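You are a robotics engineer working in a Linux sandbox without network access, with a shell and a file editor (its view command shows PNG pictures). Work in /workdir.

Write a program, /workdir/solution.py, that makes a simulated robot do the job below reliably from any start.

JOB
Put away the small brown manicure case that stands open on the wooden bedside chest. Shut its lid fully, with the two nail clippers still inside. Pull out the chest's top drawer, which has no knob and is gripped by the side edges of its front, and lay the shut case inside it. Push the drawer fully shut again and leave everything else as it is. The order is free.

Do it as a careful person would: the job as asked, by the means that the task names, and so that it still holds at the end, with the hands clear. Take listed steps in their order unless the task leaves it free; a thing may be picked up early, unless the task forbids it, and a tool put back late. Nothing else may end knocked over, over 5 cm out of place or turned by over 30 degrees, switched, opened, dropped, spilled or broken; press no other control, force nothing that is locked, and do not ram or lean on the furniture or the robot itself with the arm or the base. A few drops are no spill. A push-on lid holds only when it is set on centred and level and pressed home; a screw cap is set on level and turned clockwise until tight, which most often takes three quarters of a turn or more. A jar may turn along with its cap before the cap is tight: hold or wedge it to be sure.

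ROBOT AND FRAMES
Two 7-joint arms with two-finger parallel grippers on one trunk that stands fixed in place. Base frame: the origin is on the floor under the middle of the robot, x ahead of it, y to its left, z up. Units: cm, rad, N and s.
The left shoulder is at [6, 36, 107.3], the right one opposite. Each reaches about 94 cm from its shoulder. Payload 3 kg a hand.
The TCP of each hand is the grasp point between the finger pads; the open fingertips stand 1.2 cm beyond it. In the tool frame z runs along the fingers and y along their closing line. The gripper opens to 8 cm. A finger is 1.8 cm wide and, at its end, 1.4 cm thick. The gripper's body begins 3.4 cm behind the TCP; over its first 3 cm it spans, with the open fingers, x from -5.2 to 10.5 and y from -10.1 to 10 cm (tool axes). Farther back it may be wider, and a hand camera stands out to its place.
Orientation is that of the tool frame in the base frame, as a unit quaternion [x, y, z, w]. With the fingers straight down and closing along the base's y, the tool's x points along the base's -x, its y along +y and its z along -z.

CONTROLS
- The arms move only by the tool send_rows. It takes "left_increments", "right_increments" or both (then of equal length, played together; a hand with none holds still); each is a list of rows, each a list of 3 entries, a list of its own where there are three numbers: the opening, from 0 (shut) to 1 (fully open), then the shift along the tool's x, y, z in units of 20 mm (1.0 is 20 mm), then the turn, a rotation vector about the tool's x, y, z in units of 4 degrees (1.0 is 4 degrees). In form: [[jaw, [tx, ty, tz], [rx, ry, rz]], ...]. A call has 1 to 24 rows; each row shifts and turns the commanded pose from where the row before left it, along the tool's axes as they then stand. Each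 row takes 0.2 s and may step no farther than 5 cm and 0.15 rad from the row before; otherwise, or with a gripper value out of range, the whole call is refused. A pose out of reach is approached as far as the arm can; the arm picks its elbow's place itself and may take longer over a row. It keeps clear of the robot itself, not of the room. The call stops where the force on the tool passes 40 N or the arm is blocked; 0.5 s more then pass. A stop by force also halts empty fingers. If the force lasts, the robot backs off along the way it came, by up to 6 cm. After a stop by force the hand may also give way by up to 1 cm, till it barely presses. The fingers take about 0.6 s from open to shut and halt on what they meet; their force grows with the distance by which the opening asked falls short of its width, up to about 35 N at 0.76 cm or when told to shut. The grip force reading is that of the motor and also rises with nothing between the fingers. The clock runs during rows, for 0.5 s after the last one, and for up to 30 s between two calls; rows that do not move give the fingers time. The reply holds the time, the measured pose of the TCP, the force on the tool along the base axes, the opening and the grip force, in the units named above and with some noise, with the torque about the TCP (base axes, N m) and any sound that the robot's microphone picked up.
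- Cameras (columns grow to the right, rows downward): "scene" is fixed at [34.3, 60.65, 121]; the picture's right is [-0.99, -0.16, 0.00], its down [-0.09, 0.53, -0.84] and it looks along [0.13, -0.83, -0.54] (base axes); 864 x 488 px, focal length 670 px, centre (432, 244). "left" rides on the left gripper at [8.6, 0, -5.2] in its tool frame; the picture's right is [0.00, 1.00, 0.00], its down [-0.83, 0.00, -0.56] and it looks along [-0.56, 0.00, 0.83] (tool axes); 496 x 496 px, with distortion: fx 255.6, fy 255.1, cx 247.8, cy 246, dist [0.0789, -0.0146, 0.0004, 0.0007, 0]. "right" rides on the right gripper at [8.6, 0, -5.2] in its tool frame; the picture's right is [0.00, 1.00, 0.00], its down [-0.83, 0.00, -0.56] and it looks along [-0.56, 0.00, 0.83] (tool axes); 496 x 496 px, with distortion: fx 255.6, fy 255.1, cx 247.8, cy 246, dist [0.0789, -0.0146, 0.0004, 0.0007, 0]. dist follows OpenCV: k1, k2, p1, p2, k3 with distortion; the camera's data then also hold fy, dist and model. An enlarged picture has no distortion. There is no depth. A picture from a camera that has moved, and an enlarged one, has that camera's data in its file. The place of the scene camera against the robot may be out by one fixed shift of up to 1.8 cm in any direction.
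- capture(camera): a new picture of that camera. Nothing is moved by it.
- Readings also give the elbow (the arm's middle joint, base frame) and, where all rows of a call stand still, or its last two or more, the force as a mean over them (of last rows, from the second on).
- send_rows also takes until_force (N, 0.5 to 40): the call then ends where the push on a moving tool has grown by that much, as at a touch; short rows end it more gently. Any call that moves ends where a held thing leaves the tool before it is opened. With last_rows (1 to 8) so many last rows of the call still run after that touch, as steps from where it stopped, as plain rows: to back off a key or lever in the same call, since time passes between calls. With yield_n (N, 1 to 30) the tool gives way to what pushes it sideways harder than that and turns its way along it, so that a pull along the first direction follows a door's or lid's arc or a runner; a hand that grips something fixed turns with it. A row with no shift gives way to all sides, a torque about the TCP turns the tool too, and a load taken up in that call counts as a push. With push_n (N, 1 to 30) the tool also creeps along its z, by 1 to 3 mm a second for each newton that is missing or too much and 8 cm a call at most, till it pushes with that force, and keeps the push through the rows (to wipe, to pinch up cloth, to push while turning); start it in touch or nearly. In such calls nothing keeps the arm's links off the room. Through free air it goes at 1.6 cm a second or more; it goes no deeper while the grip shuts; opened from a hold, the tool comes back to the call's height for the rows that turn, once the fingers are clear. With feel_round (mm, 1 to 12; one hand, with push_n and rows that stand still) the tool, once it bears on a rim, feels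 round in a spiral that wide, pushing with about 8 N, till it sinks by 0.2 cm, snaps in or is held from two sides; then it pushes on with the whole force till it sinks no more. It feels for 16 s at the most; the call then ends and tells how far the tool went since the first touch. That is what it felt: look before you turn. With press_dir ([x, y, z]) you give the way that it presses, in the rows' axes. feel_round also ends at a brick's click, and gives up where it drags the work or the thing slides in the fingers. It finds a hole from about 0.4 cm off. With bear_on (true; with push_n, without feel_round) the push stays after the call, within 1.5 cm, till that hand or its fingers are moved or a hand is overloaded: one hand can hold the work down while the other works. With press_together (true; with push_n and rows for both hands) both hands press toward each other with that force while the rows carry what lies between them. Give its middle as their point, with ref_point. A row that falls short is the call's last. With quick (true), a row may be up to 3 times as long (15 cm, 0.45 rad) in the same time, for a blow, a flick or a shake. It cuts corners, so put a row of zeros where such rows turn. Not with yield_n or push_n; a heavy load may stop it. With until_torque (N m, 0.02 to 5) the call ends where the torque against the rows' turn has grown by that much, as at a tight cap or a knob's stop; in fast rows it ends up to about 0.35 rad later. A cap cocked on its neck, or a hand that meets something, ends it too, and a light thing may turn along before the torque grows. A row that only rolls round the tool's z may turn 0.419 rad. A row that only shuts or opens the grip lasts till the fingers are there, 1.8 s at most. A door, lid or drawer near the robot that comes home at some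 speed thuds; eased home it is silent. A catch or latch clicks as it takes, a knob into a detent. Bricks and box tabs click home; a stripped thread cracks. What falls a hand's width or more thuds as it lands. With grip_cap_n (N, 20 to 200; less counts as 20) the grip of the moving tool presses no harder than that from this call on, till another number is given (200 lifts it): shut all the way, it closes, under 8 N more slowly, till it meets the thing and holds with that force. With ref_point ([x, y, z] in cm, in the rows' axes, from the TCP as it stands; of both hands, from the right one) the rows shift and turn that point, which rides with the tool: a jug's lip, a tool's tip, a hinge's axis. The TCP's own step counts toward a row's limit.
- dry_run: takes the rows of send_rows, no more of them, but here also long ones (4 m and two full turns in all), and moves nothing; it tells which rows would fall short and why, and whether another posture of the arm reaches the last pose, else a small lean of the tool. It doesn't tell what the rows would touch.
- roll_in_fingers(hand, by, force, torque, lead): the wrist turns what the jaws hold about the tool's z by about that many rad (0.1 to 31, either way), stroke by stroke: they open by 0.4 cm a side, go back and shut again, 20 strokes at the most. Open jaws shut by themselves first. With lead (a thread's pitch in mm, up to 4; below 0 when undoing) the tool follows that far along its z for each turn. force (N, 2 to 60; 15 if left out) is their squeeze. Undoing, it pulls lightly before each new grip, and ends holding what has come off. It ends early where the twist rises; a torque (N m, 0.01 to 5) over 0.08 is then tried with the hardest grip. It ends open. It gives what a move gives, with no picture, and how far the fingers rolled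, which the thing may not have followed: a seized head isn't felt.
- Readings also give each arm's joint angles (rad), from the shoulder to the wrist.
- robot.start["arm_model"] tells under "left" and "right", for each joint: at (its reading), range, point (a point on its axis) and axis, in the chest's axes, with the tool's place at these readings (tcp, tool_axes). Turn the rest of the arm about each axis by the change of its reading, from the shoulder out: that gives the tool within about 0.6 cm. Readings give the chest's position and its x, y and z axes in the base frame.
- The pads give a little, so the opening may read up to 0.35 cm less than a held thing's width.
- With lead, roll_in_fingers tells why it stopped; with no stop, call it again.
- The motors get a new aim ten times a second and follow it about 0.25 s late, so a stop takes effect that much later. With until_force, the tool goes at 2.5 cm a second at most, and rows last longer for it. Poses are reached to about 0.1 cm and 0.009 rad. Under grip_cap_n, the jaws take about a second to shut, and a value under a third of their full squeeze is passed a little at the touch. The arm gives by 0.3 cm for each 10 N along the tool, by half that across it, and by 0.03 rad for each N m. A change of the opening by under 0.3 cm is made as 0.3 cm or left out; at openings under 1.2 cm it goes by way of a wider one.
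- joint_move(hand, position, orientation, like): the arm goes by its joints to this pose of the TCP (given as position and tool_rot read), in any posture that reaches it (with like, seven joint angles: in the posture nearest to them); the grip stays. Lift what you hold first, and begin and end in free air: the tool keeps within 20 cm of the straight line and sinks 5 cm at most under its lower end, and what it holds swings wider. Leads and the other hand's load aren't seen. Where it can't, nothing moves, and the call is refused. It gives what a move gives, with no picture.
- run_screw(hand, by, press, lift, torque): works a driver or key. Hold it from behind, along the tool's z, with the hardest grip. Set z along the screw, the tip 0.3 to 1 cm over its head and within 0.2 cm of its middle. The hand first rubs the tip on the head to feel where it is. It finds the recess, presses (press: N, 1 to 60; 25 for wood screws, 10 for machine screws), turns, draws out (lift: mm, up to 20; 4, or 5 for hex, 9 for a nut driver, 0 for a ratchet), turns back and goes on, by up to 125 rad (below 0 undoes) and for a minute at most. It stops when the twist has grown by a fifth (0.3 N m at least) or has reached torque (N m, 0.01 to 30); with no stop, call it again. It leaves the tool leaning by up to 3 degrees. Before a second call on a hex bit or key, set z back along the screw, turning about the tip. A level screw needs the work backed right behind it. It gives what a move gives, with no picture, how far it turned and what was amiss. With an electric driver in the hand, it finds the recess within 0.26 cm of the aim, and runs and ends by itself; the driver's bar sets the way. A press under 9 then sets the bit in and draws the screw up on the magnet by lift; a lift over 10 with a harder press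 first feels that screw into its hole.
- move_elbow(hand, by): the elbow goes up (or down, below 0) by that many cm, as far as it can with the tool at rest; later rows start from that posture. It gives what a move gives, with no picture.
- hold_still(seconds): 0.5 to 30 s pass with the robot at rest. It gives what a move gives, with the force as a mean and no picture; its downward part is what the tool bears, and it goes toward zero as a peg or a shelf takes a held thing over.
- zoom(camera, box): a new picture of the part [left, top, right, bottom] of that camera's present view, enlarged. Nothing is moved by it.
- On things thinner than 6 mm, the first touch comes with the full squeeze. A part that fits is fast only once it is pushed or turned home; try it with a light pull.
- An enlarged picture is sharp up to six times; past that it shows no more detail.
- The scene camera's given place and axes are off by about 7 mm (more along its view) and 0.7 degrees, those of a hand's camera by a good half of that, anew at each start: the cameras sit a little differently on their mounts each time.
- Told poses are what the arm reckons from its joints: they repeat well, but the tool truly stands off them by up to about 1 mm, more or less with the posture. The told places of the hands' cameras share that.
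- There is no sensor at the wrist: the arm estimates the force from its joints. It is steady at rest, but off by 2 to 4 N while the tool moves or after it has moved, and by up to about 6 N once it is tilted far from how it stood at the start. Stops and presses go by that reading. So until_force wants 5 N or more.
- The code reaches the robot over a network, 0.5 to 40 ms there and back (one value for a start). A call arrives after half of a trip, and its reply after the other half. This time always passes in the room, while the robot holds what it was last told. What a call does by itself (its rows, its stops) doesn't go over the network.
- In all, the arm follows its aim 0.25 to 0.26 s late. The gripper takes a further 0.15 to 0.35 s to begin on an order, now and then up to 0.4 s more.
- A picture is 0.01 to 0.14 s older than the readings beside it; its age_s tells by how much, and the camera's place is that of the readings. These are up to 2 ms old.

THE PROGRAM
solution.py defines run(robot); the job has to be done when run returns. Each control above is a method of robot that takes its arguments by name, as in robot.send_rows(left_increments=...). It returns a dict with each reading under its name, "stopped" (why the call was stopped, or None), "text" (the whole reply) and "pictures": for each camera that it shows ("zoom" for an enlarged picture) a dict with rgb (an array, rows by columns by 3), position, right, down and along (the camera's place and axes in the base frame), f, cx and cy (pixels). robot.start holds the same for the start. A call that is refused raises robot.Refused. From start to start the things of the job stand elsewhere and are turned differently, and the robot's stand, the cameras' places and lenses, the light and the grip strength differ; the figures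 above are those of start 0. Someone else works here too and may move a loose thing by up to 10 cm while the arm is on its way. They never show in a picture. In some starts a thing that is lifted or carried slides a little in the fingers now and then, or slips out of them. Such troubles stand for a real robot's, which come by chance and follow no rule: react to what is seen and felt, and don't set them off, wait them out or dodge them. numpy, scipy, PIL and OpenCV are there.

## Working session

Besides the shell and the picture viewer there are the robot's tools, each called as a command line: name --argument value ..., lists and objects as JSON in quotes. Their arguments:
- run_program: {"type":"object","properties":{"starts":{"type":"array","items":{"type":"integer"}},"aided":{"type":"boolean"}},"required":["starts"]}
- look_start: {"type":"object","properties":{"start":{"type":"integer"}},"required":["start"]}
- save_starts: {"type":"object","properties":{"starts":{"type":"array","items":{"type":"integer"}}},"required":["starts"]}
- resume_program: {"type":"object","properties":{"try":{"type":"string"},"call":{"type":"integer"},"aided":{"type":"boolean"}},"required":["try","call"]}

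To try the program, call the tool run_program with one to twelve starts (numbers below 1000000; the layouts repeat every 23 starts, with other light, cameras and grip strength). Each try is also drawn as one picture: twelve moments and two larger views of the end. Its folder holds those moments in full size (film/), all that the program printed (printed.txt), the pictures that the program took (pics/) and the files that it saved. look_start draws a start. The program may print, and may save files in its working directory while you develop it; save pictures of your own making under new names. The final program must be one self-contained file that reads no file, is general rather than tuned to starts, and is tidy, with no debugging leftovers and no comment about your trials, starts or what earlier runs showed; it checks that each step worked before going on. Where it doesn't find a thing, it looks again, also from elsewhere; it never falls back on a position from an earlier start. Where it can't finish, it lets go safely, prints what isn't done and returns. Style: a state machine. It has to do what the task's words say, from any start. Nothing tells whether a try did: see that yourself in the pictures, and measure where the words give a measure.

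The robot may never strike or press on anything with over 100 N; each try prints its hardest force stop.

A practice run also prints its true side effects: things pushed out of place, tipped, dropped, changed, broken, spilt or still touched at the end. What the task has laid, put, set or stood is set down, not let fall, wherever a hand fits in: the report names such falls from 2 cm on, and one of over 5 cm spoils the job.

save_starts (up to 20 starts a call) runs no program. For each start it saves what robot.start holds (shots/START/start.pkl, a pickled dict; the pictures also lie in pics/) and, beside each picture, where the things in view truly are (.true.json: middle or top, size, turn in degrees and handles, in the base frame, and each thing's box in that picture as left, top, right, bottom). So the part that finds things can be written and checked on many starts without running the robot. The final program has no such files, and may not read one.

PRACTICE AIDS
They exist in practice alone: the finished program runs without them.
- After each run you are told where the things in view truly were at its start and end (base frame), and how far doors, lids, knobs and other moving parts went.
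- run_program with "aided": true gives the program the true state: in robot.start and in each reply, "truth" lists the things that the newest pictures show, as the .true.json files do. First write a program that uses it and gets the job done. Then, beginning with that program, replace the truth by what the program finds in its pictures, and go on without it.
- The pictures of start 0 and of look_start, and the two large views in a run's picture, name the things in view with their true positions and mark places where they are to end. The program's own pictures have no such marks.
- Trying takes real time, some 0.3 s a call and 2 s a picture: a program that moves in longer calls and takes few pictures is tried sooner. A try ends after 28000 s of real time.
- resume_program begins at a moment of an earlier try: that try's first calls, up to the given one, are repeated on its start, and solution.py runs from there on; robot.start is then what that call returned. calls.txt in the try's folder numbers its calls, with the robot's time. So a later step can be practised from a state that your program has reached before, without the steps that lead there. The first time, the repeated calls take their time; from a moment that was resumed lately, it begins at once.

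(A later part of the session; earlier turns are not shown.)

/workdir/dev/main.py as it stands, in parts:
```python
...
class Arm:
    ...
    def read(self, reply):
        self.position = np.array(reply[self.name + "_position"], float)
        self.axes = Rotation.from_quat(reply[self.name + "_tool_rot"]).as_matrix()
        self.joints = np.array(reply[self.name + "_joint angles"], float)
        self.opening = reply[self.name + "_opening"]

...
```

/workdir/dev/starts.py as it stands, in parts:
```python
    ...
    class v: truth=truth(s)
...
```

```bash
cd /workdir/dev; sed -n 420,780p main.py
```

```text
    evidence = np.clip(np.maximum(grey, dark), -1, 1) * ~glare
    evidence[paper] = -1
    return evidence * region


def fit_case(views, surface, guess=None):
    """Fits the case's outline to what is not wood on a surface, near `guess` if there is one.

    Gives the case and the overlap of the two outlines, or None and 0.
    """
    floor, shrink = surface[0, 2], 2
    evidence = [case_evidence(view, surface) for view in views]
    maps = [shrunk(image, shrink) for image in evidence]

    def outlines(place, shrink):
        parts = Case(*place, floor).parts()
        return [np.logical_or.reduce([view.mask(part, shrink) for part in parts]) for view in views]

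    def score(place, maps=maps, shrink=shrink):
        if not 0 <= place[3] <= math.pi:
            return -math.inf
        return sum(image[outline].sum() for image, outline in zip(maps, outlines(place, shrink)))

    if guess is not None:
        seeds = [guess[:4]]
    else:
        seeds = []
        for view, image in zip(views, evidence):
            _, _, stats, middles = cv2.connectedComponentsWithStats(wide_parts(image > 0, 7))
            for blob in np.argsort(-stats[1:, cv2.CC_STAT_AREA])[:2] + 1:
                for yaw, lid in itertools.product(np.radians(range(0, 360, 20)), (0.0, 0.8, 1.5, 2.2)):
                    bulk = np.vstack(Case(0, 0, yaw, lid, floor).parts()[:2]).mean(axis=0)
                    x, y, _ = view.on_level(middles[blob], bulk[2]) - bulk
                    seeds.append((x, y, yaw, lid))
        seeds = sorted(seeds, key=score)[-12:]
    if not seeds:
        return None, 0.0
    _, place = max((climb(score, seed, (0.8, 0.8, 0.16, 0.16), 3) for seed in seeds), key=lambda fit: fit[0])
    _, place = climb(lambda place: score(place, evidence, 1), place, (0.2, 0.2, 0.04, 0.08), 4)

    both = either = 0
    for image, outline in zip(evidence, outlines(place, 1)):
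        near = cv2.dilate(outline.astype(np.uint8), np.ones((21, 21), np.uint8)) > 0
        both += (outline & (image > 0)).sum()
        either += (outline & (image != 0) | near & (image > 0)).sum()
    return (Case(*place, floor), both / either) if both > 800 else (None, 0.0)


# ---------------------------------------------------------------- moving

class Linkage:
    """An arm's joints. The arm follows rows with the least joint motion, which is foreseen here."""

    LEVER = 30.0            # weighs a turn of the tool against a shift

    def __init__(self, model, origin):
        self.zero = np.array(model["at"])
        self.low, self.high = np.transpose(model["range"])
        self.points = np.add(model["point"], origin)
        self.spindles = np.array([unit(np.array(axis)) for axis in model["axis"]])
        self.tcp = np.add(model["tcp"], origin)
        self.tool_axes = Rotation.from_matrix(np.transpose(model["tool_axes"])).as_matrix()
        self.wall = None            # a point of it, and the direction into it

    def forward(self, joints):
        """The tool's pose, how it moves with each joint, and the middles of the arm's bulky parts."""
        axes, shift, points, spindles = np.eye(3), np.zeros(3), [], []
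        turns = Rotation.from_rotvec(self.spindles * (joints - self.zero)[:, None]).as_matrix()
        for point, spindle, turned in zip(self.points, self.spindles, turns):
            points.append(axes @ point + shift)
            spindles.append(axes @ spindle)
            axes = axes @ turned
            shift = points[-1] - axes @ point
        tcp, axes = axes @ self.tcp + shift, axes @ self.tool_axes
        rates = np.hstack([np.cross(spindles, tcp - np.array(points)), self.LEVER * np.array(spindles)])
        bulk = [points[i] + side * JOINT_HALF_WIDTH * spindles[i] for i in (3, 5) for side in (-1, 1)]
        return (tcp, axes), rates.T, np.vstack([bulk, HAND_BULK @ axes.T + tcp])

    def room(self, bulk):
        """The least gap from these parts to the robot's stand, the parked hand or the wall, as slack."""
        from_hand = np.minimum(bulk - self.points[0] * [1, -1, 1] - PARKED_HAND, [math.inf, math.inf, 0])
        to_hand = np.linalg.norm(from_hand, axis=1).min() - HAND_RADIUS
        to_stand = np.linalg.norm(np.maximum(bulk[:, ::2] - STAND_EDGE, 0), axis=1).min()
        to_wall = math.inf if self.wall is None else ((self.wall[0] - bulk) @ self.wall[1]).min()
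        return min((min(to_stand, to_hand) - BULK_RADIUS) / ROBOT_ROOM, (to_wall - BULK_RADIUS) / WALL_ROOM)

    def swings_clear(self, joints, posture):
        """Whether the arm has room while it goes straight by its joints to this posture."""
        first, *rest = (self.room(self.forward(between)[2]) for between in np.linspace(joints, posture, 12))
        return min(rest) > min(first - 0.02, LEAST_SLACK)

    def solve(self, joints, pose, rounds):
        """The joints near these that reach the pose, and their slack (below 0 if they don't)."""
        for _ in range(rounds):
            (point, axes), rates, bulk = self.forward(joints)
            miss = np.append(pose[0] - point, self.LEVER * Rotation.from_matrix(pose[1] @ axes.T).as_rotvec())
            if np.linalg.norm(miss) < 0.05:
                agility = np.linalg.svd(rates, compute_uv=False)[-1] / 20
                return joints, min(agility, self.room(bulk), *(joints - self.low), *(self.high - joints))
            step = rates.T @ np.linalg.solve(rates @ rates.T + 0.05 * np.eye(6), miss)
            joints = joints + step * min(1, 0.3 / abs(step).max())
        return joints, -1.0

    def follow(self, joints, poses):
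        """The joints at the end of a way, and their least slack along it."""
        least = math.inf
        for pose in steps_along(self.forward(joints)[0], poses, 2.5, 0.12):
            joints, slack = self.solve(joints, pose, 6)
            least = min(least, slack)
            if least < 0:
                break
        return joints, least

    def postures(self, pose):
        """Joints that reach the pose, with the elbow up or swung in toward the robot's middle."""
        x, y, _ = pose[0] - self.points[0]
        bearing, found = math.atan2(y, x) * self.spindles[0, 2], []
        middle = (self.low[6] + self.high[6]) / 2
        for swing, roll in itertools.product((0, 0.3, 0.6, 0.9), (0, 1.8, -1.8)):
            joints, _ = self.solve(np.array([bearing + swing, 1.0, -swing, 1.8, roll, 0.6, middle]), pose, 40)
            joints[6] = middle + wrap(joints[6] - middle)
            joints, slack = self.solve(joints, pose, 1)
            if slack > LEAST_SLACK and joints[2] < 0.3 and all(abs(joints - old).max() > 0.15 for old in found):
                found.append(joints)
        return found


class Plan(NamedTuple):
    """A way for an arm, with the posture to begin it in (None where plain rows lead there)."""
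    arm: "Arm"
    way: list
    posture: np.ndarray
    slack: float


class Arm:
    """One arm: moves along poses, each a pair of the TCP's place and the tool's axes."""

    def __init__(self, robot, name):
        self.robot, self.name = robot, name
        self.linkage = Linkage(robot.start["arm_model"][name], robot.start["chest position"])
        self.shoulder = self.linkage.points[0]
        self.read(robot.start)
        self.aim = self.position, self.axes
        self.jaw = min(self.opening / FULL_OPENING, 1.0)
        self.pad_match, self.camera_shift = 0.3, np.zeros(3)
        self.way = [self.aim]
        self.baulked = []           # first poses of the ways on which the arm was blocked
        self.sounds = ""
        self.parked = False

    def read(self, reply):
        self.position = np.array(reply[self.name + "_position"], float)
        self.axes = Rotation.from_quat(reply[self.name + "_tool_rot"]).as_matrix()
        self.joints = np.array(reply[self.name + "_joint angles"], float)
        self.opening = reply[self.name + "_opening"]

    def bearing(self, point):
        x, y, _ = point - self.shoulder
        return math.atan2(y, x)

    def within_stretch(self, pose):
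        x, y, z = (pose[0] - self.shoulder) @ pose[1]
        return math.hypot(z - WRIST_BACK, math.hypot(x, y) - WRIST_ASIDE) < MAX_STRETCH

    def arrive(self, reply, aim):
        """Takes in the reply to a move; gives why the arm stopped short of its aim, or None."""
        self.read(reply)
        self.sounds += "".join(line for line in reply["text"].splitlines() if line.startswith("heard"))
        stopped = reply["stopped"] or (np.linalg.norm(self.position - aim[0]) > 1 and "it was blocked")
        if not stopped:
            self.aim = aim
            return None
        if "blocked" in stopped:
            self.baulked.append(self.way[0])
        self.aim = self.position, self.axes
        return stopped

    def play(self, poses, step, swing=0.12, **options):
        """Moves along the poses; gives why the arm stopped short, or None."""
        aims = list(steps_along(self.aim, poses, step, swing))
        for first in range(0, len(aims), 24):
            batch, rows = aims[first:first + 24], []
            for (point, axes), (goal, goal_axes) in zip([self.aim, *batch], batch):
                spin = Rotation.from_matrix(axes.T @ goal_axes).as_rotvec()
                rows.append([self.jaw, ((goal - point) @ axes / 2).tolist(), (np.degrees(spin) / 4).tolist()])
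            stopped = self.arrive(self.robot.send_rows(**{self.name + "_increments": rows}, **options), batch[-1])
            if stopped:
                return stopped
        return None

    def move(self, *poses, step=3.5, **options):
        """A move that has to run to its end."""
        stopped = self.play(poses, step, **options)
        if stopped:
            raise Setback(f"the {self.name} arm stopped: {stopped}")

    def shift(self, offset, **options):
        self.move((self.aim[0] + offset, self.aim[1]), **options)

    def feel(self, offset, force, step=0.2):
        """Creeps by `offset`; True if it touched something on the way."""
        return self.play([(self.aim[0] + offset, self.aim[1])], step, until_force=force) is not None

    def set_jaws(self, opening, grip=FULL_GRIP):
        self.jaw = opening / FULL_OPENING
        self.play([self.aim], 1, grip_cap_n=grip)

    def route(self, pose):
        """Up, and across to above `pose` with the wrist turning through its middle range."""
        poses = [raised(self.aim, TRAVEL_Z), raised(pose, TRAVEL_Z)]
        if angle_between(self.aim[1], pose[1]) > 2.2:
            middle = (poses[0][0] + poses[1][0]) / 2
            poses.insert(1, (middle, pointing_down(self.bearing(middle))))
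        return poses

    def plan(self, way):
        """The best posture for a way: the one that rows lead to, if that leaves slack enough."""
        plan = Plan(self, way, None, -1.0)
        if not all(map(self.within_stretch, way)):
            return plan
        joints, slack = self.linkage.follow(self.joints, self.route(way[0]))
        if slack > LEAST_SLACK:
            plan = plan._replace(slack=self.linkage.follow(joints, way)[1])
        if plan.slack < GOOD_SLACK:
            joints, _ = self.linkage.follow(self.joints, [raised(self.aim, SWING_Z)])
            for posture in self.linkage.postures(raised(way[0], SWING_Z)):
                _, slack = self.linkage.follow(posture, way)
                if slack > plan.slack + 0.03 and self.linkage.swings_clear(joints, posture):
                    plan = Plan(self, way, posture, slack)
        if any(np.linalg.norm(point - way[0][0]) < 1.5 and angle_between(axes, way[0][1]) < 0.05
               for point, axes in self.baulked):
            return plan._replace(slack=min(plan.slack, 1.1 * LEAST_SLACK))
        return plan

    def begin(self, plan):
        """Goes with open jaws to the first pose of a plan's way."""
        if plan is None:
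            raise Setback("the place is out of reach")
        self.jaw, self.way, self.parked, pose = 1.0, plan.way, False, plan.way[0]
        if plan.posture is None:
            self.move(*self.route(pose), pose)
        else:
            self.play([raised(self.aim, SWING_Z)], 3.5)
            if self.position[2] < TRAVEL_Z - 5:
                raise Setback(f"the {self.name} hand does not come up")
            point, axes = over = raised(pose, SWING_Z)
            reply = self.robot.joint_move(hand=self.name, position=point.tolist(), like=plan.posture.tolist(),
                                          orientation=Rotation.from_matrix(axes).as_quat().tolist())
            if self.arrive(reply, over):
                raise Setback(f"the {self.name} arm did not get into its posture")
            self.move(pose)
        if np.linalg.norm(self.position - pose[0]) > 0.2 or angle_between(self.axes, pose[1]) > 0.015:
            self.aim = self.position, self.axes
            self.move(pose)

    def park(self):
        """Draws the hand back toward the shoulder, and to the left as far as the wall asks for."""
        if not self.parked:
            self.begin(best_plan(self.plan([(self.shoulder + PARKED_HAND + [aside / 2, aside, 0], pointing_down(0))])
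                                 for aside in (0, 5, 10)))
            self.parked = True

    def view(self, picture):
        """The hand camera's picture, with the camera where the finger pads say it is."""
        if self.pad_match < 0.65 and self.opening > FULL_OPENING - 0.1:
            match, shift = camera_shift(View(picture), self.position, self.axes)
            if match > self.pad_match:
                self.pad_match, self.camera_shift = match, shift
        return View(picture, self.axes @ self.camera_shift)

    def look(self):
        return self.view(self.robot.capture(camera=self.name)["pictures"][self.name])


def best_plan(plans):
    """The first plan with slack enough, else the best one that will do, else None."""
    best = None
    for plan in plans:
        if plan.slack >= GOOD_SLACK:
            return plan
        if plan.slack > (best.slack if best else LEAST_SLACK):
            best = plan
    return best


# ---------------------------------------------------------------- the job

class Job:
    """The state machine. Each state is a method that gives the next state, or None at the end."""

    TRIES = {"survey": 4, "search": 9, "inspect": 20, "shut_lid": 7, "drag_case": 4, "open_drawer": 7,
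             "pick_case": 8, "lay_case": 8, "shut_drawer": 5}

    def __init__(self, robot):
        self.robot = robot
        self.arms = [Arm(robot, "left"), Arm(robot, "right")]
        pictures = robot.start["pictures"]
        self.room_views = [View(pictures["scene"])] + [arm.view(pictures[arm.name]) for arm in self.arms]
        self.tries = dict.fromkeys(self.TRIES, 0)
        self.chest = self.case = self.arm = self.carry = None
        self.pulled = 0.0           # how far the drawer stands out
        self.shut = False           # the lid has been pressed home, and has not been seen open since
        self.latched = False        # the clasp has been heard to take, and the case not handled since
        self.laid = False           # the case has been set down in the drawer

    def run(self):
        state = self.survey
        while state is not None:
            self.tries[state.__name__] += 1
            if self.tries[state.__name__] > self.TRIES[state.__name__]:
                state = self.shut_drawer if self.pulled and state != self.shut_drawer else None
                continue
            try:
                state = state()
            except (Setback, self.robot.Refused) as trouble:
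                print(f"{state.__name__}: {trouble}")
                if state not in (self.survey, self.shut_drawer):
                    state = self.inspect
        self.finish()

    # -- arms

    def place_chest(self, chest):
        self.chest = chest
        for arm in self.arms:
            arm.linkage.wall = chest.at(0, CHEST_WIDTH + WALL_GAP), chest.right

    def begin(self, plan):
        """Parks the other arm and goes to where the plan's way begins."""
        if plan is None:
            raise Setback("the place is out of reach")
        for arm in self.arms:
            if arm is not plan.arm:
                arm.park()
        self.arm = plan.arm
        self.arm.begin(plan)
        return self.arm

    def arms_near(self, point):
        return sorted(self.arms, key=lambda arm: np.linalg.norm(point - arm.shoulder))

    def drawer_clearance(self, point, axes):
        """The least gap between the hand at this pose and the walls of the open drawer."""
        floor = self.chest.drawer_floor(self.pulled)
        hull = HAND_HULL @ axes.T + point
        near, far = hull - floor[0], floor[2] - hull
        return min((gap @ way).min() for gap in (near, far) for way in (self.chest.back, self.chest.right))

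    # -- looking

    def views_from(self, point, swings):
        """Views with the wrist swung this way and that, at `point` or as near as an arm comes."""
        arm = self.arms_near(point)[0]
        bearing, views = arm.bearing(point), []
        for swing in swings:
            axes = pointing_down(bearing + swing)
            self.begin(best_plan(arm.plan([(point - short * heading(bearing), axes)]) for short in range(0, 40, 2)))
            views.append(arm.look())
        return views
```

```bash
cd /workdir/dev; sed -n 780,1101p main.py
```

```text
    def top_views(self, back):
        return self.views_from(self.chest.at(back, CHEST_WIDTH / 2, TOP_Z + 24), (-1.2, 1.2))

    def drawer_views(self, aside):
        return self.views_from(self.chest.at(-self.pulled / 2, CHEST_WIDTH / 2 + aside, TRAVEL_Z), (-0.9, 0.9))

    def surface(self, floor):
        return self.chest.top(0.4) if floor == TOP_Z else self.chest.drawer_floor(self.pulled)

    def case_in(self, views, floor, guess=None):
        """The case on this floor, if the views show it well."""
        case, overlap = fit_case(views, self.surface(floor), guess)
        if overlap < 0.85 and guess is not None:
            return self.case_in(views, floor)
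        return case if overlap > 0.75 else None

    def close_look(self):
        """Looks at the case from two sides, where it was seen last."""
        point = self.case.middle * [1, 1, 0] + UP * TRAVEL_Z
        return self.case_in(self.views_from(point, (0.6, -0.6)), self.case.floor)

    def confirm_case(self):
        """A last look before touching the case: it has to lie where the move was planned for."""
        before = self.case
        now = self.case_in([self.arm.look()], before.floor, before)
        if now is None:
            raise Setback("the case is no longer in view")
        if np.linalg.norm(now.middle - before.middle) > 1 or abs(wrap(2 * (now.yaw - before.yaw))) > 0.2:
            self.case = now
            raise Setback("the case has been moved")
        return now._replace(yaw=before.yaw + wrap(2 * (now.yaw - before.yaw)) / 2, lid=before.lid)

    # -- states

    def survey(self):
        """Finds the chest, and the case on it."""
        if self.tries["survey"] > 1:
            for arm in self.arms:
                arm.park()
                self.room_views.append(arm.look())
            self.room_views[0] = View(self.robot.capture(camera="scene")["pictures"]["scene"])
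        chest = find_chest(self.room_views)
        if chest is None:
            raise Setback("the chest is not in view")
        self.place_chest(chest)
        views = self.top_views(8 + 4 * self.tries["survey"])
        self.room_views += views
        chest, edges = fit_chest(find_chest(self.room_views) or chest, views, (4, 1.5, 0.8), (5, 5, 0.2))
        if not {0, 3} <= edges:
            raise Setback("the chest's front and left edge are not clear")
        self.place_chest(chest)
        self.case = self.case_in(views, TOP_Z)
        return self.inspect

    def search(self):
        """Looks for the case on the top and in the drawer, each time from elsewhere."""
        shift = (0, 1, -1)[self.tries["search"] % 3]
        self.case = self.case_in(self.top_views(15 + 7 * shift), TOP_Z)
        if self.case is None and self.pulled > FIRST_PULL:
            self.case = self.case_in(self.drawer_views(7 * shift), DRAWER_FLOOR_Z)
        return self.inspect

    def inspect(self):
        """Looks where and how the case lies, and picks the next step by that."""
        self.case = self.case and self.close_look()
        if self.case is None:
            return self.search
        self.laid &= self.case.floor == DRAWER_FLOOR_Z
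        self.shut &= self.case.lid < (OPEN_ANGLE if self.latched else AJAR_ANGLE)
        if not self.shut:
            return self.shut_lid
        if self.laid:
            return self.shut_drawer
        return self.pick_case if self.pulled > FULL_PULL - 1 else self.open_drawer

    def reaching_axes(self):
        """Tool axes for touching the case; far leans turn the camera up, away from the chest's top."""
        bearing = self.arm.bearing(self.case.middle)
        return [pointing_down(bearing, math.radians(lean)) @ turn(UP, math.pi * (lean > 20))
                for lean in range(0, 46, 5)]

    def lid_way(self, case, axes):
        """Over the case, down behind the lid, over with it to just above its rim, and down on it."""
        path = [(4.2, max(2.6, 1.5 + LID_LENGTH * math.sin(case.lid)))]
        if case.lid > 0.5:
            behind = 3.6 - LID_LENGTH * min(math.cos(case.lid), 0)
            height = LID_LENGTH * math.sin(max(case.lid, math.pi / 2)) - 1.8
            path = [(-behind, height), (0.5, 4.4), (3.0, 3.6), (4.2, 2.6)]
        points = [case.middle + (ahead - HINGE_BACK) * heading(case.yaw) + (up + HINGE_Z + FINGERTIP) * UP
                  for ahead, up in path]
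        over_case = case.middle * [1, 1, 0] + UP * TRAVEL_Z
        return [(point, axes) for point in (over_case, points[0] + 4.5 * UP, *points, points[-1] - 2.5 * UP)]

    def shut_lid(self):
        """Folds the lid over with the shut fingers and presses it till the clasp takes."""
        arm, case = self.arm, self.case
        if case.lid > 2.6:
            raise Setback("the lid lies too flat to be pushed up")
        if case.floor == TOP_Z:
            choices = self.reaching_axes()
        else:
            choices = [axes for axes in (pointing_down(self.chest.yaw + i * math.pi / 2) for i in range(4))
                       if min(self.drawer_clearance(*pose) for pose in self.lid_way(case, axes)) > 0.3]
        self.begin(best_plan(arm.plan(self.lid_way(case, axes)) for axes in choices))
        _, above, *fold, _ = self.lid_way(self.confirm_case(), arm.aim[1])
        arm.jaw = 0.0
        try:
            arm.move(above, step=1.5)
            arm.move(*fold, step=0.5, until_force=9)
            touched = arm.feel(-2.5 * UP, min(8 + 2 * self.tries["shut_lid"], 16))
            lid_top = arm.position[2] - finger_lead(arm.axes, -UP) - case.floor
        finally:
            arm.shift(3 * UP)
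        if not touched or abs(lid_top - CASE_HEIGHT) > 0.6:
            raise Setback("the lid was not felt at its shut height")
        self.shut, self.latched = True, any("click" in arm.sounds for arm in self.arms)
        return self.inspect

    def drag_case(self):
        """Draws a shut case that lies too far off toward the shoulder, with the fingertips on its lid."""
        arm = self.arm
        toward = -heading(arm.bearing(self.case.middle))
        spot = self.case.middle + UP * (CASE_HEIGHT + FINGERTIP) + toward
        self.begin(best_plan(arm.plan([(spot + rise * UP, axes) for rise in (10, -1)])
                             for axes in self.reaching_axes()))
        self.confirm_case()
        arm.jaw = 0.0
        try:
            arm.shift(-5 * UP, step=1)
            if not arm.feel(-7 * UP, 8, step=0.3):
                raise Setback("the case was not felt")
            arm.shift(5 * toward, step=0.5, push_n=6)
        finally:
            arm.shift(3 * UP)
        return self.inspect

    def edge_way(self, axes, goal):
        """To look at the front's left edge, beside it, round it, out to `goal` with it, and away."""
        chest, lean = self.chest, math.acos(min(-axes[2, 2], 1))
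        level = chest.at(FRONT_INSET + FRONT_THICKNESS / 2 - self.pulled,
                         SIDE_INSET - finger_lead(axes, chest.right), EDGE_TOP_Z - 1.8 * lean)
        beside, inside = level - 1.8 * chest.right, level + GROOVE_DEPTH * chest.right
        pull = (self.pulled - goal) * chest.back
        points = beside + 1.5 * chest.back + 2 * UP, beside, inside, inside + pull, beside + pull
        return [(point, axes) for point in points] + [raised((points[-1], axes), TRAVEL_Z)]

    def edge_plans(self, leans, goal):
        """Ways with the fingers leaning toward the chest's side, the camera on either side of them."""
        chest = self.chest
        for slant, lean, arm, roll in itertools.product(
                (0, 0.12), np.radians(leans), self.arms_near(chest.at(0, 0)), (0, math.pi)):
            axes = turn(chest.right, slant) @ pointing_down(chest.yaw - math.pi / 2, lean) @ turn(UP, roll)
            yield arm.plan(self.edge_way(axes, goal))

    def open_drawer(self):
        """Pinches the front's side edge and pulls: first from the groove behind it, then upright."""
        in_groove = self.pulled < FIRST_PULL - 1
        leans, goal = ((40, 35, 30, 25), FIRST_PULL) if in_groove else ((0, 15), FULL_PULL)
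        arm = self.begin(best_plan(self.edge_plans(leans, goal)))
        flush = self.pulled < 0.5
        if flush:
            self.chest, _ = fit_chest(self.chest, [arm.look()], (1.2, 0.6), (0.5, 0.5, 1e-6))
        chest, (beside, axes) = self.chest, self.edge_way(arm.aim[1], goal)[1]
        search = (0, 0.45, -0.45)[(self.tries["open_drawer"] - 1) % 3] * flush * chest.back
        arm.jaw = EDGE_OPENING / FULL_OPENING
        try:
            arm.move((beside + search, axes), (beside + search + 0.8 * chest.right, axes), step=0.5)
            touched = arm.feel((1 + GROOVE_DEPTH + 0.4 * in_groove) * chest.right, 7, step=0.15)
            if touched or in_groove:
                arm.shift(-0.15 * chest.right)
            self.pull_edge(goal)
        finally:
            arm.set_jaws(EDGE_OPENING)
            arm.shift(((beside - arm.aim[0]) @ chest.right) * chest.right, step=1)
        return self.inspect if self.pulled > FULL_PULL - 1 else self.open_drawer

    def pull_edge(self, goal):
        """Pulls in stages, each from where the runners have led the hand, so that no side load builds up."""
        arm, back = self.arm, self.chest.back
        arm.set_jaws(0, EDGE_GRIP)
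        middle = self.chest.at(FRONT_INSET + FRONT_THICKNESS / 2, 0)
        axes = arm.aim[1]
        while True:
            if not FRONT_THICKNESS - 0.4 < arm.opening < FRONT_THICKNESS + 0.9:
                raise Setback("the drawer's edge is not between the fingers")
            self.pulled = max(0.0, (middle - arm.position) @ back)
            if self.pulled > goal - 0.4:
                return
            stage, step = (1.5, 0.3) if self.pulled < 1 else (min(9, goal + 0.1 - self.pulled), 1)
            before = arm.position
            stopped = arm.play([(before - stage * back, axes)], step)
            if stopped:
                self.pulled += (before - arm.position) @ back
                raise Setback(f"the drawer does not follow: {stopped}")

    def grasps(self):
        """Poses across the case's width, beside its clasp button; the easiest first."""
        case, bearing = self.case, self.arm.bearing(self.case.middle)
        yaws = sorted((case.yaw + math.pi / 2, case.yaw - math.pi / 2), key=lambda yaw: abs(wrap(yaw - bearing)))
        for lean, yaw, side in itertools.product(np.radians((0, 6, 12)), yaws, (-1, 1)):
            point = case.middle + side * CLASP_OFFSET * heading(yaw) + GRASP_HEIGHT * UP
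            if case.floor == TOP_Z or self.drawer_clearance(point, pointing_down(yaw, lean)) > 0.3:
                yield point, yaw, lean

    def resting_poses(self, lean):
        """Poses that hold the case on the drawer's floor, as near its front as the hand fits in."""
        for quarter, aside in itertools.product((0, -1), (0, -4, 4, -7.5, 7.5)):
            axes = pointing_down(self.chest.yaw + quarter * math.pi / 2, lean)
            for back in np.arange(-self.pulled, 0, 0.25):
                point = self.chest.at(back, CHEST_WIDTH / 2 + aside, DRAWER_FLOOR_Z + GRASP_HEIGHT)
                if self.drawer_clearance(point, axes) > 1.3:
                    yield point, axes
                    break

    def carrying_plans(self):
        """Ways from above the case down to it, low over top and drawer, and down to the drawer's floor."""
        for point, yaw, lean in self.grasps():
            taking = [(point + rise * UP, pointing_down(yaw, lean)) for rise in (8, 0, CARRY_LIFT)]
            if self.arm.plan(taking).slack > LEAST_SLACK:
                for rest in self.resting_poses(lean):
                    yield self.arm.plan(taking + [raised(rest, point[2] + CARRY_LIFT), rest])

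    def holds_case(self):
        return CASE_WIDTH - 0.6 < self.arm.opening < CASE_WIDTH + 1.2

    def pick_case(self):
        """Takes the shut case across its width."""
        planned, plan = self.case, best_plan(self.carrying_plans())
        if plan is None:
            return self.drag_case if planned.floor == TOP_Z else self.shut_drawer
        arm = self.begin(plan)
        _, (point, axes), _, *self.carry = plan.way
        self.case = self.confirm_case()
        swing = turn(UP, self.case.yaw - planned.yaw)
        point, axes = self.case.middle + swing @ (point - planned.middle), swing @ axes
        self.laid = self.latched = False
        try:
            arm.move((point + 3.5 * UP, axes), step=1.5)
            arm.move((point, axes), step=0.4, until_force=8)
            arm.set_jaws(0)
            if not self.holds_case():
                raise Setback("the case is not between the fingers")
        except Setback:
            arm.set_jaws(FULL_OPENING)
            raise
        return self.lay_case

    def lay_case(self):
        """Carries the case into the drawer, and lets go once it bears on the floor."""
        arm, case, (point, axes) = self.arm, self.case, self.arm.aim
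        over_rest, (rest, rest_axes) = self.carry
        try:
            for pose, step in (((point + CARRY_LIFT * UP, axes), 0.8), (over_rest, 2), ((rest + 5 * UP, rest_axes), 2)):
                arm.move(pose, step=step, swing=0.1)
                if not self.holds_case():
                    raise Setback("the case slipped from the fingers")
            self.laid = arm.feel(-5.8 * UP, 7, step=0.25)
        except Setback:
            self.case = None
            if self.holds_case():
                arm.feel(-UP * (arm.position[2] - rest[2] + 0.5), 7, step=0.4)
            raise
        finally:
            arm.set_jaws(FULL_OPENING)
        swing = rest_axes @ axes.T
        x, y, _ = rest + swing @ (case.middle - point)
        self.case = Case(x, y, case.yaw + math.atan2(swing[1, 0], swing[0, 0]), 0.0, DRAWER_FLOOR_Z)
        arm.shift(3 * UP, step=1)
        return self.inspect

    def pushing_pose(self, pulled, right, roll):
        """Fingertips on the front's face: upright near the robot, leaning where the top is in the way."""
        chest = self.chest
        axes = pointing_down(chest.yaw, np.interp(pulled, (12, 22), (0.35, 0))) @ turn(UP, roll)
        return chest.at(FRONT_INSET - finger_lead(axes, chest.back) - pulled, right, EDGE_TOP_Z - 0.6), axes

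    def pushing_plans(self):
        """Ways down before the front and in with it, away from the lock."""
        stages = self.pulled + 2.5, max(self.pulled - 1, 0.7), np.clip(self.pulled - 1, 0.7, 12), 0.7, 0
        arms = sorted(self.arms, key=lambda arm: arm is not self.arm)
        for arm, right, roll in itertools.product(arms, (22, 14, 30, 6), (0, math.pi)):
            poses = [self.pushing_pose(pulled, right, roll) for pulled in stages]
            yield arm.plan([raised(poses[0], TOP_Z + 2), *poses])

    def shut_drawer(self):
        """Pushes the drawer in, and eases it home till a further push moves it no more."""
        plan = best_plan(self.pushing_plans())
        arm, back = self.begin(plan), self.chest.back
        _, before, touch, *inward, (home, _) = plan.way
        arm.set_jaws(0)
        arm.move(before, step=1, until_force=10)
        try:
            arm.move(touch, step=0.3, until_force=18)
            arm.move(*inward, step=0.5, until_force=18)
            for _ in range(4):
                left = (home - arm.position) @ back
                stopped = arm.feel((left + 1) * back, 12, step=0.06)
                if stopped and left - (home - arm.position) @ back < 0.15:
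                    break
        finally:
            self.pulled = float(np.clip((home - arm.position) @ back, 0, self.pulled))
            arm.shift(-2.5 * back, step=1)
        if self.pulled > 0.6:
            raise Setback("the drawer did not go home")
        self.pulled = 0.0
        return None

    def finish(self):
        """Takes the hand clear and tells what is left undone."""
        if self.arm is not None:
            self.arm.jaw = 1.0
            self.arm.play([raised(self.arm.aim, SWING_Z)], 3.5)
        undone = [text for text, done in (
            ("the lid is not shut", self.shut),
            ("the case has not been laid in the drawer", self.laid),
            ("the drawer is not shut", not self.pulled)) if not done]
        print("Not done: " + "; ".join(undone) if undone else "The shut case lies in the shut drawer.")


def run(robot):
    Job(robot).run()
```

```bash
cd /workdir/dev; cat st.py; echo ------; cat ev.py; echo ------; cat ds.py; echo -----; cat dbg.py; echo -----; cat t5.py; echo ----; cat summ.py; echo ----; cat evc.py; ls /workdir/runs | wc -l; ls -la /tmp/*.pkl; nproc
```

```text
from ana import *
def load():
    G=pickle.load(open('/tmp/G.pkl','rb'))
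    for g in G:
        for v in g['views']:
            v.rgb=v.rgb.astype(np.float32); v.redness=np.log(v.rgb[...,0]/v.rgb[...,1])
    return G
if __name__=='__main__':
    G=load(); rows=[]; other=[]
    for g in G:
        for n,v in zip(g['ns'],g['views']):
            region=v.mask(g['surf'])&v.clear
            if region.sum()<2000: continue
            med=np.median(v.rgb[region],axis=0); b=v.rgb[...,0]/med[0]; gr=(0.68-v.redness/max(np.median(v.redness[region]),0.4))/0.12
            yel=np.log(v.rgb[...,1]/v.rgb[...,2]); y0=np.median(yel[region]); gb=v.rgb[...,1]/med[1]
            m=np.logical_or.reduce([v.mask(p) for p in g['case'].parts()])
            mi=(cv2.erode(m.astype(np.uint8),np.ones((9,9),np.uint8))>0)&region
            if mi.sum()>200: rows.append((g['case'].floor!=TOP_Z,g['case'].lid>0.5,*np.percentile(b[mi],[50,80]),np.median(gr[mi]),np.median(yel[mi]),y0,np.median(gb[mi]),g['run'],n))
            mo=region&~(cv2.dilate(m.astype(np.uint8),np.ones((15,15),np.uint8))>0)&(gr>0)
            k,lab,stats,_=cv2.connectedComponentsWithStats(wide_parts(mo,7))
            for i in range(1,k):
                if stats[i,4]>300:
                    s=lab==i; other.append((g['case'].floor!=TOP_Z,stats[i,4],*np.percentile(b[s],[20,50]),np.median(gr[s]),np.median(yel[s]),y0,np.median(gb[s]),g['run'],n))
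    for dr in (False,True):
        for op in (False,True):
            A=np.array([r[2:8] for r in rows if r[0]==dr and r[1]==op],float)
            if len(A): print('drawer' if dr else 'top','open' if op else 'shut',len(A),'cols b50 b80 grey yel y0 gb'); print(np.percentile(A,[0,10,50,90,100],axis=0))
    print(sorted([(round(float(r[2]),2),r[8],r[9]) for r in rows])[-12:])
    print(len(other))
    for r in sorted(other,key=lambda r:(r[0],r[3])): print(int(r[0]),r[1],np.array(r[2:8],float),r[8],r[9])
------
import sys
from st import *
import main
def make(lo,hi,g0,g1):
    def case_evidence(view, surface):
        region = view.mask(surface) & view.clear
        if region.sum() < 2000:
            return np.zeros(view.shape, np.float32)
        brightness = view.rgb[..., 0] / np.median(view.rgb[..., 0][region])
        grey = (0.68 - view.redness / max(np.median(view.redness[region]), 0.4)) / 0.12
        dark = (0.3 - brightness) / 0.08
        pale = wide_parts((brightness > np.interp(grey,(g0,g1),(lo,hi))) & (grey > -0.8), 15) > 0
        return np.clip(np.maximum(grey, dark), -1, 1) * (region & ~pale)
    return case_evidence
G=load(); CE0=main.case_evidence
def one(a):
    i,par=a; g=G[i]; main.case_evidence=make(*par) if par else CE0; t=g['case']
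    c,o=main.fit_case(g['views'],g['surf'],t if len(g['views'])==1 else None)
    if c is None: return (9,9,99,0)
    dy=(math.degrees(c.yaw-t.yaw)+180)%360-180
    return (math.hypot(c.x-t.x,c.y-t.y),abs((dy+90)%180-90),math.degrees(c.lid-t.lid),o,abs(dy)>90)[:4]
if __name__=='__main__':
    from multiprocessing import Pool
    dr=np.array([g['case'].floor!=TOP_Z for g in G]); op=np.array([g['case'].lid>0.5 for g in G])
    for par in eval(sys.argv[1]):
        with Pool(4) as P: A=np.array(P.map(one,[(i,par) for i in range(len(G))]))
        print(par)
        for name,s in (('open',op),('shut',~op&~dr),('drawer',dr)):
            B=A[s]; print('  ',name,len(B),'pos',np.percentile(B[:,0],[50,95,100]),'yaw',np.percentile(B[:,1],[50,95,100]),'lid',np.percentile(B[:,2],[0,50,90,97,100]),'iou',np.percentile(B[:,3],[0,5,50]))
        print('   bad',[(G[i]['run'],G[i]['ns'],G[i]['state'],A[i].round(2).tolist()) for i in range(len(G)) if A[i,0]>0.7 or abs(A[i,2])>8 or A[i,3]<0.85])
------
# dataset of (views, surface, true case) groups as the program used them
from ana import *
import re,os
def groups(run):
    V=views(run); out=[]; caps=[]; state=None
    for l in open(run+'/log.txt'):
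        m=re.match(r'(\d+) capture',l)
        if m and int(m[1]) in V: caps.append(int(m[1]))
        if l.startswith('STATE'): state=l.split()[1]
        m=re.match(r'\s+CASE n=(\d)',l)
        if m:
            ns=caps[-int(m[1]):]; vs=[V[n] for n in ns]
            try: c=truecase(vs[-1]); ch=truechest(vs[-1])
            except KeyError: continue
            o=ch.at(0,-0.7); ch=Chest(o[0],o[1],ch.yaw)
            if state=='search': continue
            pulled=vs[-1].truth['bedside chest top drawer']['now']
            if c.floor!=TOP_Z: pulled=25
            surf=ch.top(0.4) if c.floor==TOP_Z else ch.drawer_floor(pulled)
            if not out or out[-1]['ns']!=ns: out.append(dict(run=os.path.basename(run),ns=ns,views=vs,surf=surf,case=c,state=state))
    return out
def safe(r):
    try: return groups(r)
    except Exception as e: print(r,repr(e)); return []
if __name__=='__main__':
    from multiprocessing import Pool
    runs=[os.path.dirname(f) for f in sorted(glob.glob('../runs/*/log.pkl')) if int(f.split('/')[2][:3]) in (9,10,11,12,13,14,18)]
    with Pool(4) as P: G=sum(P.map(safe,runs),[])
    for g in G:
        for v in g['views']: v.truth=None; v.rgb=v.rgb.astype(np.float16); v.redness=None
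    pickle.dump(G,open('/tmp/G.pkl','wb')); print(len(G),sum(g['case'].floor!=TOP_Z for g in G))
-----


# ======================= DEBUG =======================
import pickle as _pk, time as _time
np.set_printoptions(precision=2,suppress=True,linewidth=200)
_T={}; _LOG=[]; _OUT=open('log.txt','w') if False else None
def _p(*a): _LINES.append(' '.join(str(x) for x in a))
_LINES=[]
class _R:
    def __init__(s,r): s._r=r; s.start=r.start; s.Refused=r.Refused; s.n=0; s.last=r.start; s._t(r.start)
    def _t(s,d):
        for t in d.get('truth',[]) or []: _T[t['name']]=t
    def __getattr__(s,name):
        f=getattr(s._r,name)
        def g(**k):
            d=f(**k); s.n+=1; s._t(d)
            if name=='capture':
                c=k['camera']; _LOG.append(dict(n=s.n,cam=c,pic=d['pictures'][c],pos=s.last.get(c+'_position'),rot=s.last.get(c+'_tool_rot'),truth=dict(_T)))
                _p(s.n,'capture',c)
            elif name=='send_rows':
                s.last=d
                h='left' if 'left_increments' in k else 'right'
                ex=[l[:110] for l in d['text'].split('\n') if not l.startswith(('left','right','chest','time_s'))]
                _p(s.n,'t',d['time_s'],h,len(k[h+'_increments']),{a:b for a,b in k.items() if 'incr' not in a} or '',d[h+'_position'],'F',d[h+'_force'],'o',d[h+'_opening'],'q',np.array(d[h+'_joint angles']),'el',np.round(d[h+'_elbow']),ex or '')
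            elif name=='joint_move':
                s.last=d; h=k['hand']; ex=[l[:200] for l in d['text'].split('\n') if not l.startswith(('left','right','chest','time_s'))]
                _p(s.n,'t',d['time_s'],h,'0 JOINT',d[h+'_position'],'like',np.array(k['like']),'q',np.array(d[h+'_joint angles']),ex)
            else: _p(s.n,name,d['text'][:300])
            return d
        return g
def _truecase():
    c=_T.get('manicure case'); l=_T.get('brown manicure case lid')
    return c and l and (c['centre'],c['yaw']-90,l['now'],c.get('tilt'))
_fit_case0=fit_case
def fit_case(views,surface,guess=None):
    t=_time.time(); c,o=_fit_case0(views,surface,guess); tc=_truecase(); e=''
    if c and tc: e='ERR %.2f %.2f yaw %.1f lid %.1f'%(c.x-tc[0][0],c.y-tc[0][1],(math.degrees(c.yaw)-tc[1]+90)%180-90,math.degrees(c.lid)-tc[2])
    _p('  CASE n=%d'%len(views),c and '%.2f %.2f yaw %.1f lid %.1f z %.1f'%(c.x,c.y,math.degrees(c.yaw),math.degrees(c.lid),c.floor),'iou %.3f'%o,e,'(%.1fs)'%(_time.time()-t)); return c,o
_fit_chest0=fit_chest
def fit_chest(chest,views,*a):
    c,e=_fit_chest0(chest,views,*a); d=_T.get('bedside chest top drawer'); er=''
    if d:
        yaw=math.atan2(-d['axis'][1],-d['axis'][0]); h=np.array(d['handles'][0])+heading(yaw)*d['now']; v=c.at(0,0)-h
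        er='ERR back %.2f right %.2f yaw %.2f'%(v@heading(yaw)+0.8+FRONT_INSET,v@heading(yaw-math.pi/2),math.degrees(c.yaw-yaw))
    _p('  CHEST n=%d'%len(views),'%.2f %.2f %.2f'%(c.x,c.y,math.degrees(c.yaw)),e,er); return c,e
_cs0=camera_shift
def camera_shift(*a):
    r=_cs0(*a); _p('  CAL %.2f'%r[0],r[1]); return r
_bp0=best_plan
def best_plan(plans,*a):
    t=_time.time(); seen=[]
    def g():
        for p in plans: seen.append(round(float(p.slack),2)); yield p
    p=_bp0(g(),*a)
    if p is None or len(seen)>1 or p.posture is not None or p.slack<0.25:
        _p('  PLAN',seen,p and (p.arm.name,'lean %.0f'%math.degrees(math.acos(min(1,-p.way[0][1][2,2]))),'slack %.2f'%p.slack,p.posture),'(%.1fs)'%(_time.time()-t))
    return p
def _wrap(name):
    f=getattr(Job,name)
    def g(self):
        _p('STATE',name)
        try: return f(self)
        except Exception as e: _p('  EXC',repr(e)); raise
    g.__name__=name; setattr(Job,name,g)
for _n in list(Job.TRIES)+['finish']: _wrap(_n)
_run0=run
def run(robot):
    _LOG.clear(); _LINES.clear(); _T.clear()
    try: _run0(_R(robot))
    finally:
        open('log.txt','w').write('\n'.join(_LINES)+'\n')
        _pk.dump(dict(start={k:v for k,v in robot.start.items()},log=_LOG),open('log.pkl','wb'))
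-----
from ana import *
run='../runs/021_start309'
D=pickle.load(open(run+'/log.pkl','rb')); st=D['start']; V=views(run)
arms=[Arm(Fake(st),n) for n in ('left','right')]
R=[View(st['pictures']['scene'])]+[a.view(st['pictures'][a.name]) for a in arms]
c0=find_chest(R); c1=find_chest(R+[V[3],V[5]]); c2,e=fit_chest(c1,[V[3],V[5]],(4,1.5,.8),(5,5,.2)); t=Chest(59.9,3.1,0)
for c in (c0,c1,c2): print(c.x,c.y,math.degrees(c.yaw))
ims=[]
for v in R+[V[3],V[5]]:
    im=np.clip((v.rgb-6)*1.6,0,255).astype(np.uint8).copy(); w=np.repeat((np.clip((v.redness-0.3)/0.15,0,1)*255).astype(np.uint8)[...,None],3,2).copy()
    for c,col in ((c0,(255,0,0)),(c1,(255,255,0)),(t,(0,255,0))):
        for i in (im,w): cv2.polylines(i,[np.round(v.project(c.top())).astype(np.int32)],True,col,2)
    ims.append((im,w)); print(np.median(v.redness[v.mask(t.top())&v.clear]))
mont([a for a,b in ims]+[b for a,b in ims],5,h=280)
----
import sys,glob,re,os
for d in sorted(sum([glob.glob('/workdir/runs/%s_start*'%a) for a in sys.argv[1:]],[]),key=lambda d:(d.split('/')[-1][:3],int(d.split('start')[-1]))):
    if not os.path.exists(d+'/log.txt'): print(d,'NO LOG'); continue
    L=open(d+'/log.txt').read().split('\n'); n=int(d.split('start')[-1])
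    st=[l.split()[1] for l in L if l.startswith('STATE')]
    ab={'survey':'S','inspect':'i','shut_lid':'L','drag_case':'G','open_drawer':'O','pick_case':'P','lay_case':'Y','shut_drawer':'D','finish':'F','search':'s'}
    iou=[float(re.search(r'iou (\S+)',l).group(1)) for l in L if 'CASE n' in l]
    lids=[re.search(r'lid (\S+) z',l).group(1) for l in L if 'CASE n=2' in l and ' z ' in l]
    err=[re.search(r'ERR (\S+) (\S+) yaw (\S+) lid (\S+)',l) for l in L if 'CASE n' in l]; err=[list(map(float,e.groups())) for e in err if e]
    mx=[max(abs(e[i]) for e in err) for i in range(4)] if err else ''
    ch=[l.split('ERR')[1] for l in L if 'CHEST' in l and 'ERR' in l][-1:]
    heard=[m for l in L for m in re.findall(r"heard: ([^']*)",l)]
    t=[l.split()[2] for l in L if re.match(r'\d+ t ',l)][-1]
    cal=[l.split()[1] for l in L if 'CAL' in l]
    down=[re.search(r', ([\d.]+)\] F',l).group(1) for l in L if "'until_force': 7" in l and re.search(r', (4\d\.\d+)\] F',l) and 'stopped' in l]
    print(d.split('/')[-1],'L%d'%(n%23),''.join(ab.get(s,'?') for s in st),'t',t,'iou %.2f'%min(iou or [0]),'lid',','.join(lids),'err',mx,*ch,heard,'z',*down,'cal',min(cal),len(cal))
    for l in L:
        if 'EXC' in l: print('     ',l[:200])
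        elif 'leant' in l or 'blocked' in l: print('     !',l[:60],l[l.index("['") if "['" in l else 0:][:120])
----
# coarse chest fit from the start pictures, old against new, with extra colour casts
import sys,importlib,copy
from starts import *
M=importlib.import_module(sys.argv[1]); casts=eval(sys.argv[2])
def tint(p,k):
    if not k: return p
    p=dict(p); p['rgb']=np.clip(p['rgb']*np.exp([k,0,-k]),0,255).astype(np.uint8); return p
def one(a):
    s,f,k=a; st=load_start(f); t=CH[s%23]
    arms=[M.Arm(Fake(st),n) for n in ('left','right')]
    R=[M.View(tint(st['pictures']['scene'],k))]+[a.view(tint(st['pictures'][a.name],k)) for a in arms]
    c=M.find_chest(R)
    if c is None: return (s,99,99,99)
    d=c.at(12,24)-t.at(12,24); return (s,d@t.back,d@t.right,math.degrees(wrap(c.yaw-t.yaw)))
if __name__=='__main__':
    from multiprocessing import Pool
    for k in casts:
        with Pool(4) as P: A=np.array(P.map(one,[(s,f,k) for s,f in all_starts().items()]))
        print('cast',k,'back,right,yaw pct',np.percentile(abs(A[:,1:]),[50,90,97,100],axis=0).T.round(1).tolist())
        print('  bad',A[(abs(A[:,1:3]).max(axis=1)>5)|(abs(A[:,3])>10)].round(0).astype(int).tolist())
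84
-rw-r--r-- 1 agent agent 1138024332 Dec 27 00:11 /tmp/G.pkl
2
```

```bash
cd /workdir/dev; cat ana.py; echo ----; cat starts.py; python - <<'E'
import re
s=open('st.py').read()
s=s.replace("v.rgb=v.rgb.astype(np.float32); v.redness=np.log(v.rgb[...,0]/v.rgb[...,1])",
"v.rgb=v.rgb.astype(np.float32); r=np.log(v.rgb[...,0]/v.rgb[...,1]); gs=r[v.seen&~v.clear]; v.redness=r-np.median(gs[gs<np.percentile(gs,20)+0.2])")
open('st.py','w').write(s)
E
time python ev.py "[None]"
```

```text
from main import *
import main, pickle, glob
from mont import mont
np.set_printoptions(precision=2,suppress=True,linewidth=200)
class Fake:
    def __init__(s,st): s.start=st
def views(run):
    D=pickle.load(open(run+'/log.pkl','rb')); st=D['start']; arms={n:Arm(Fake(st),n) for n in ('left','right')}
    for n,a in arms.items(): a.view(st['pictures'][n])
    out={}
    for e in D['log']:
        if e['cam']=='scene': continue
        a=arms[e['cam']]; a.position=np.array(e['pos']); a.axes=Rotation.from_quat(e['rot']).as_matrix()
        v=a.view(e['pic']); v.truth=e['truth']; v.cam=e['cam']; v.tool=(a.position,a.axes); out[e['n']]=v
    return out
def truecase(v):
    c=v.truth['manicure case']; l=v.truth['brown manicure case lid']
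    f=np.array(c['centre'])-l['pivot']; yaw=math.radians(c['yaw']-90)
    if f@heading(yaw)<0: yaw+=math.pi
    return Case(c['centre'][0],c['centre'][1],yaw,math.radians(l['now']),TOP_Z if c['centre'][2]>55 else DRAWER_FLOOR_Z)
def truechest(v):
    d=v.truth['bedside chest top drawer']; yaw=math.atan2(-d['axis'][1],-d['axis'][0]); h=np.array(d['handles'][0])+heading(yaw)*(d['now']-0.8-FRONT_INSET)
    return Chest(h[0],h[1],yaw)
def draw(v,polys,k=3,half=110,centre=None,img=None,gain=1.5):
    im=np.clip((v.rgb-6)*gain,0,255).astype(np.uint8) if img is None else img
    im=cv2.resize(im,None,fx=k,fy=k,interpolation=cv2.INTER_CUBIC)
    for P in polys:
        uv=(v.project(P)+.5)*k-.5; cv2.polylines(im,[cv2.convexHull(np.round(uv).astype(np.int32))],True,(0,255,255))
    if centre is not None:
        u,w=((v.project(centre))*k).astype(int); h=half*k; im=np.pad(im,((h,h),(h,h),(0,0)))[max(w,0):max(w,0)+2*h,max(u,0):max(u,0)+2*h]
    return im
----
# all start pictures (saved starts and logged runs) with the true chest by layout
from ana import *
import os
from fake import truth
CH={}
for s in range(23):
    class v: truth=truth(s)
    try: c=truechest(v); o=c.at(0,-0.7); CH[s]=Chest(o[0],o[1],c.yaw)
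    except KeyError: pass
def all_starts():
    S={}
    for f in glob.glob('../shots/*/start.pkl'): S[int(f.split('/')[2])]=f
    for f in glob.glob('../runs/*/log.pkl'): S.setdefault(int(f.split('/')[2].split('start')[1]),f)
    return dict(sorted(S.items()))
def load_start(f):
    d=pickle.load(open(f,'rb')); return d.get('start',d) if 'log' in d else d
None
   open 129 pos [0.12 0.37 1.03] yaw [0.43 1.24 2.29] lid [-11.76  -1.15   0.9    2.29   4.58] iou [0.89 0.91 0.96]
   shut 143 pos [0.11 0.24 0.33] yaw [0.38 1.17 1.48] lid [-1.    0.    2.41  3.01  3.58] iou [0.93 0.96 0.97]
   drawer 63 pos [0.13 0.4  0.44] yaw [0.55 1.68 2.75] lid [-1.   -0.57  2.44  3.74  5.3 ] iou [0.89 0.93 0.96]
   bad [('010_start2', [3, 5], 'survey', [1.03, 0.42, -11.76, 0.89])]
real	0m44.291s
user	1m18.666s
sys	0m3.403s
```

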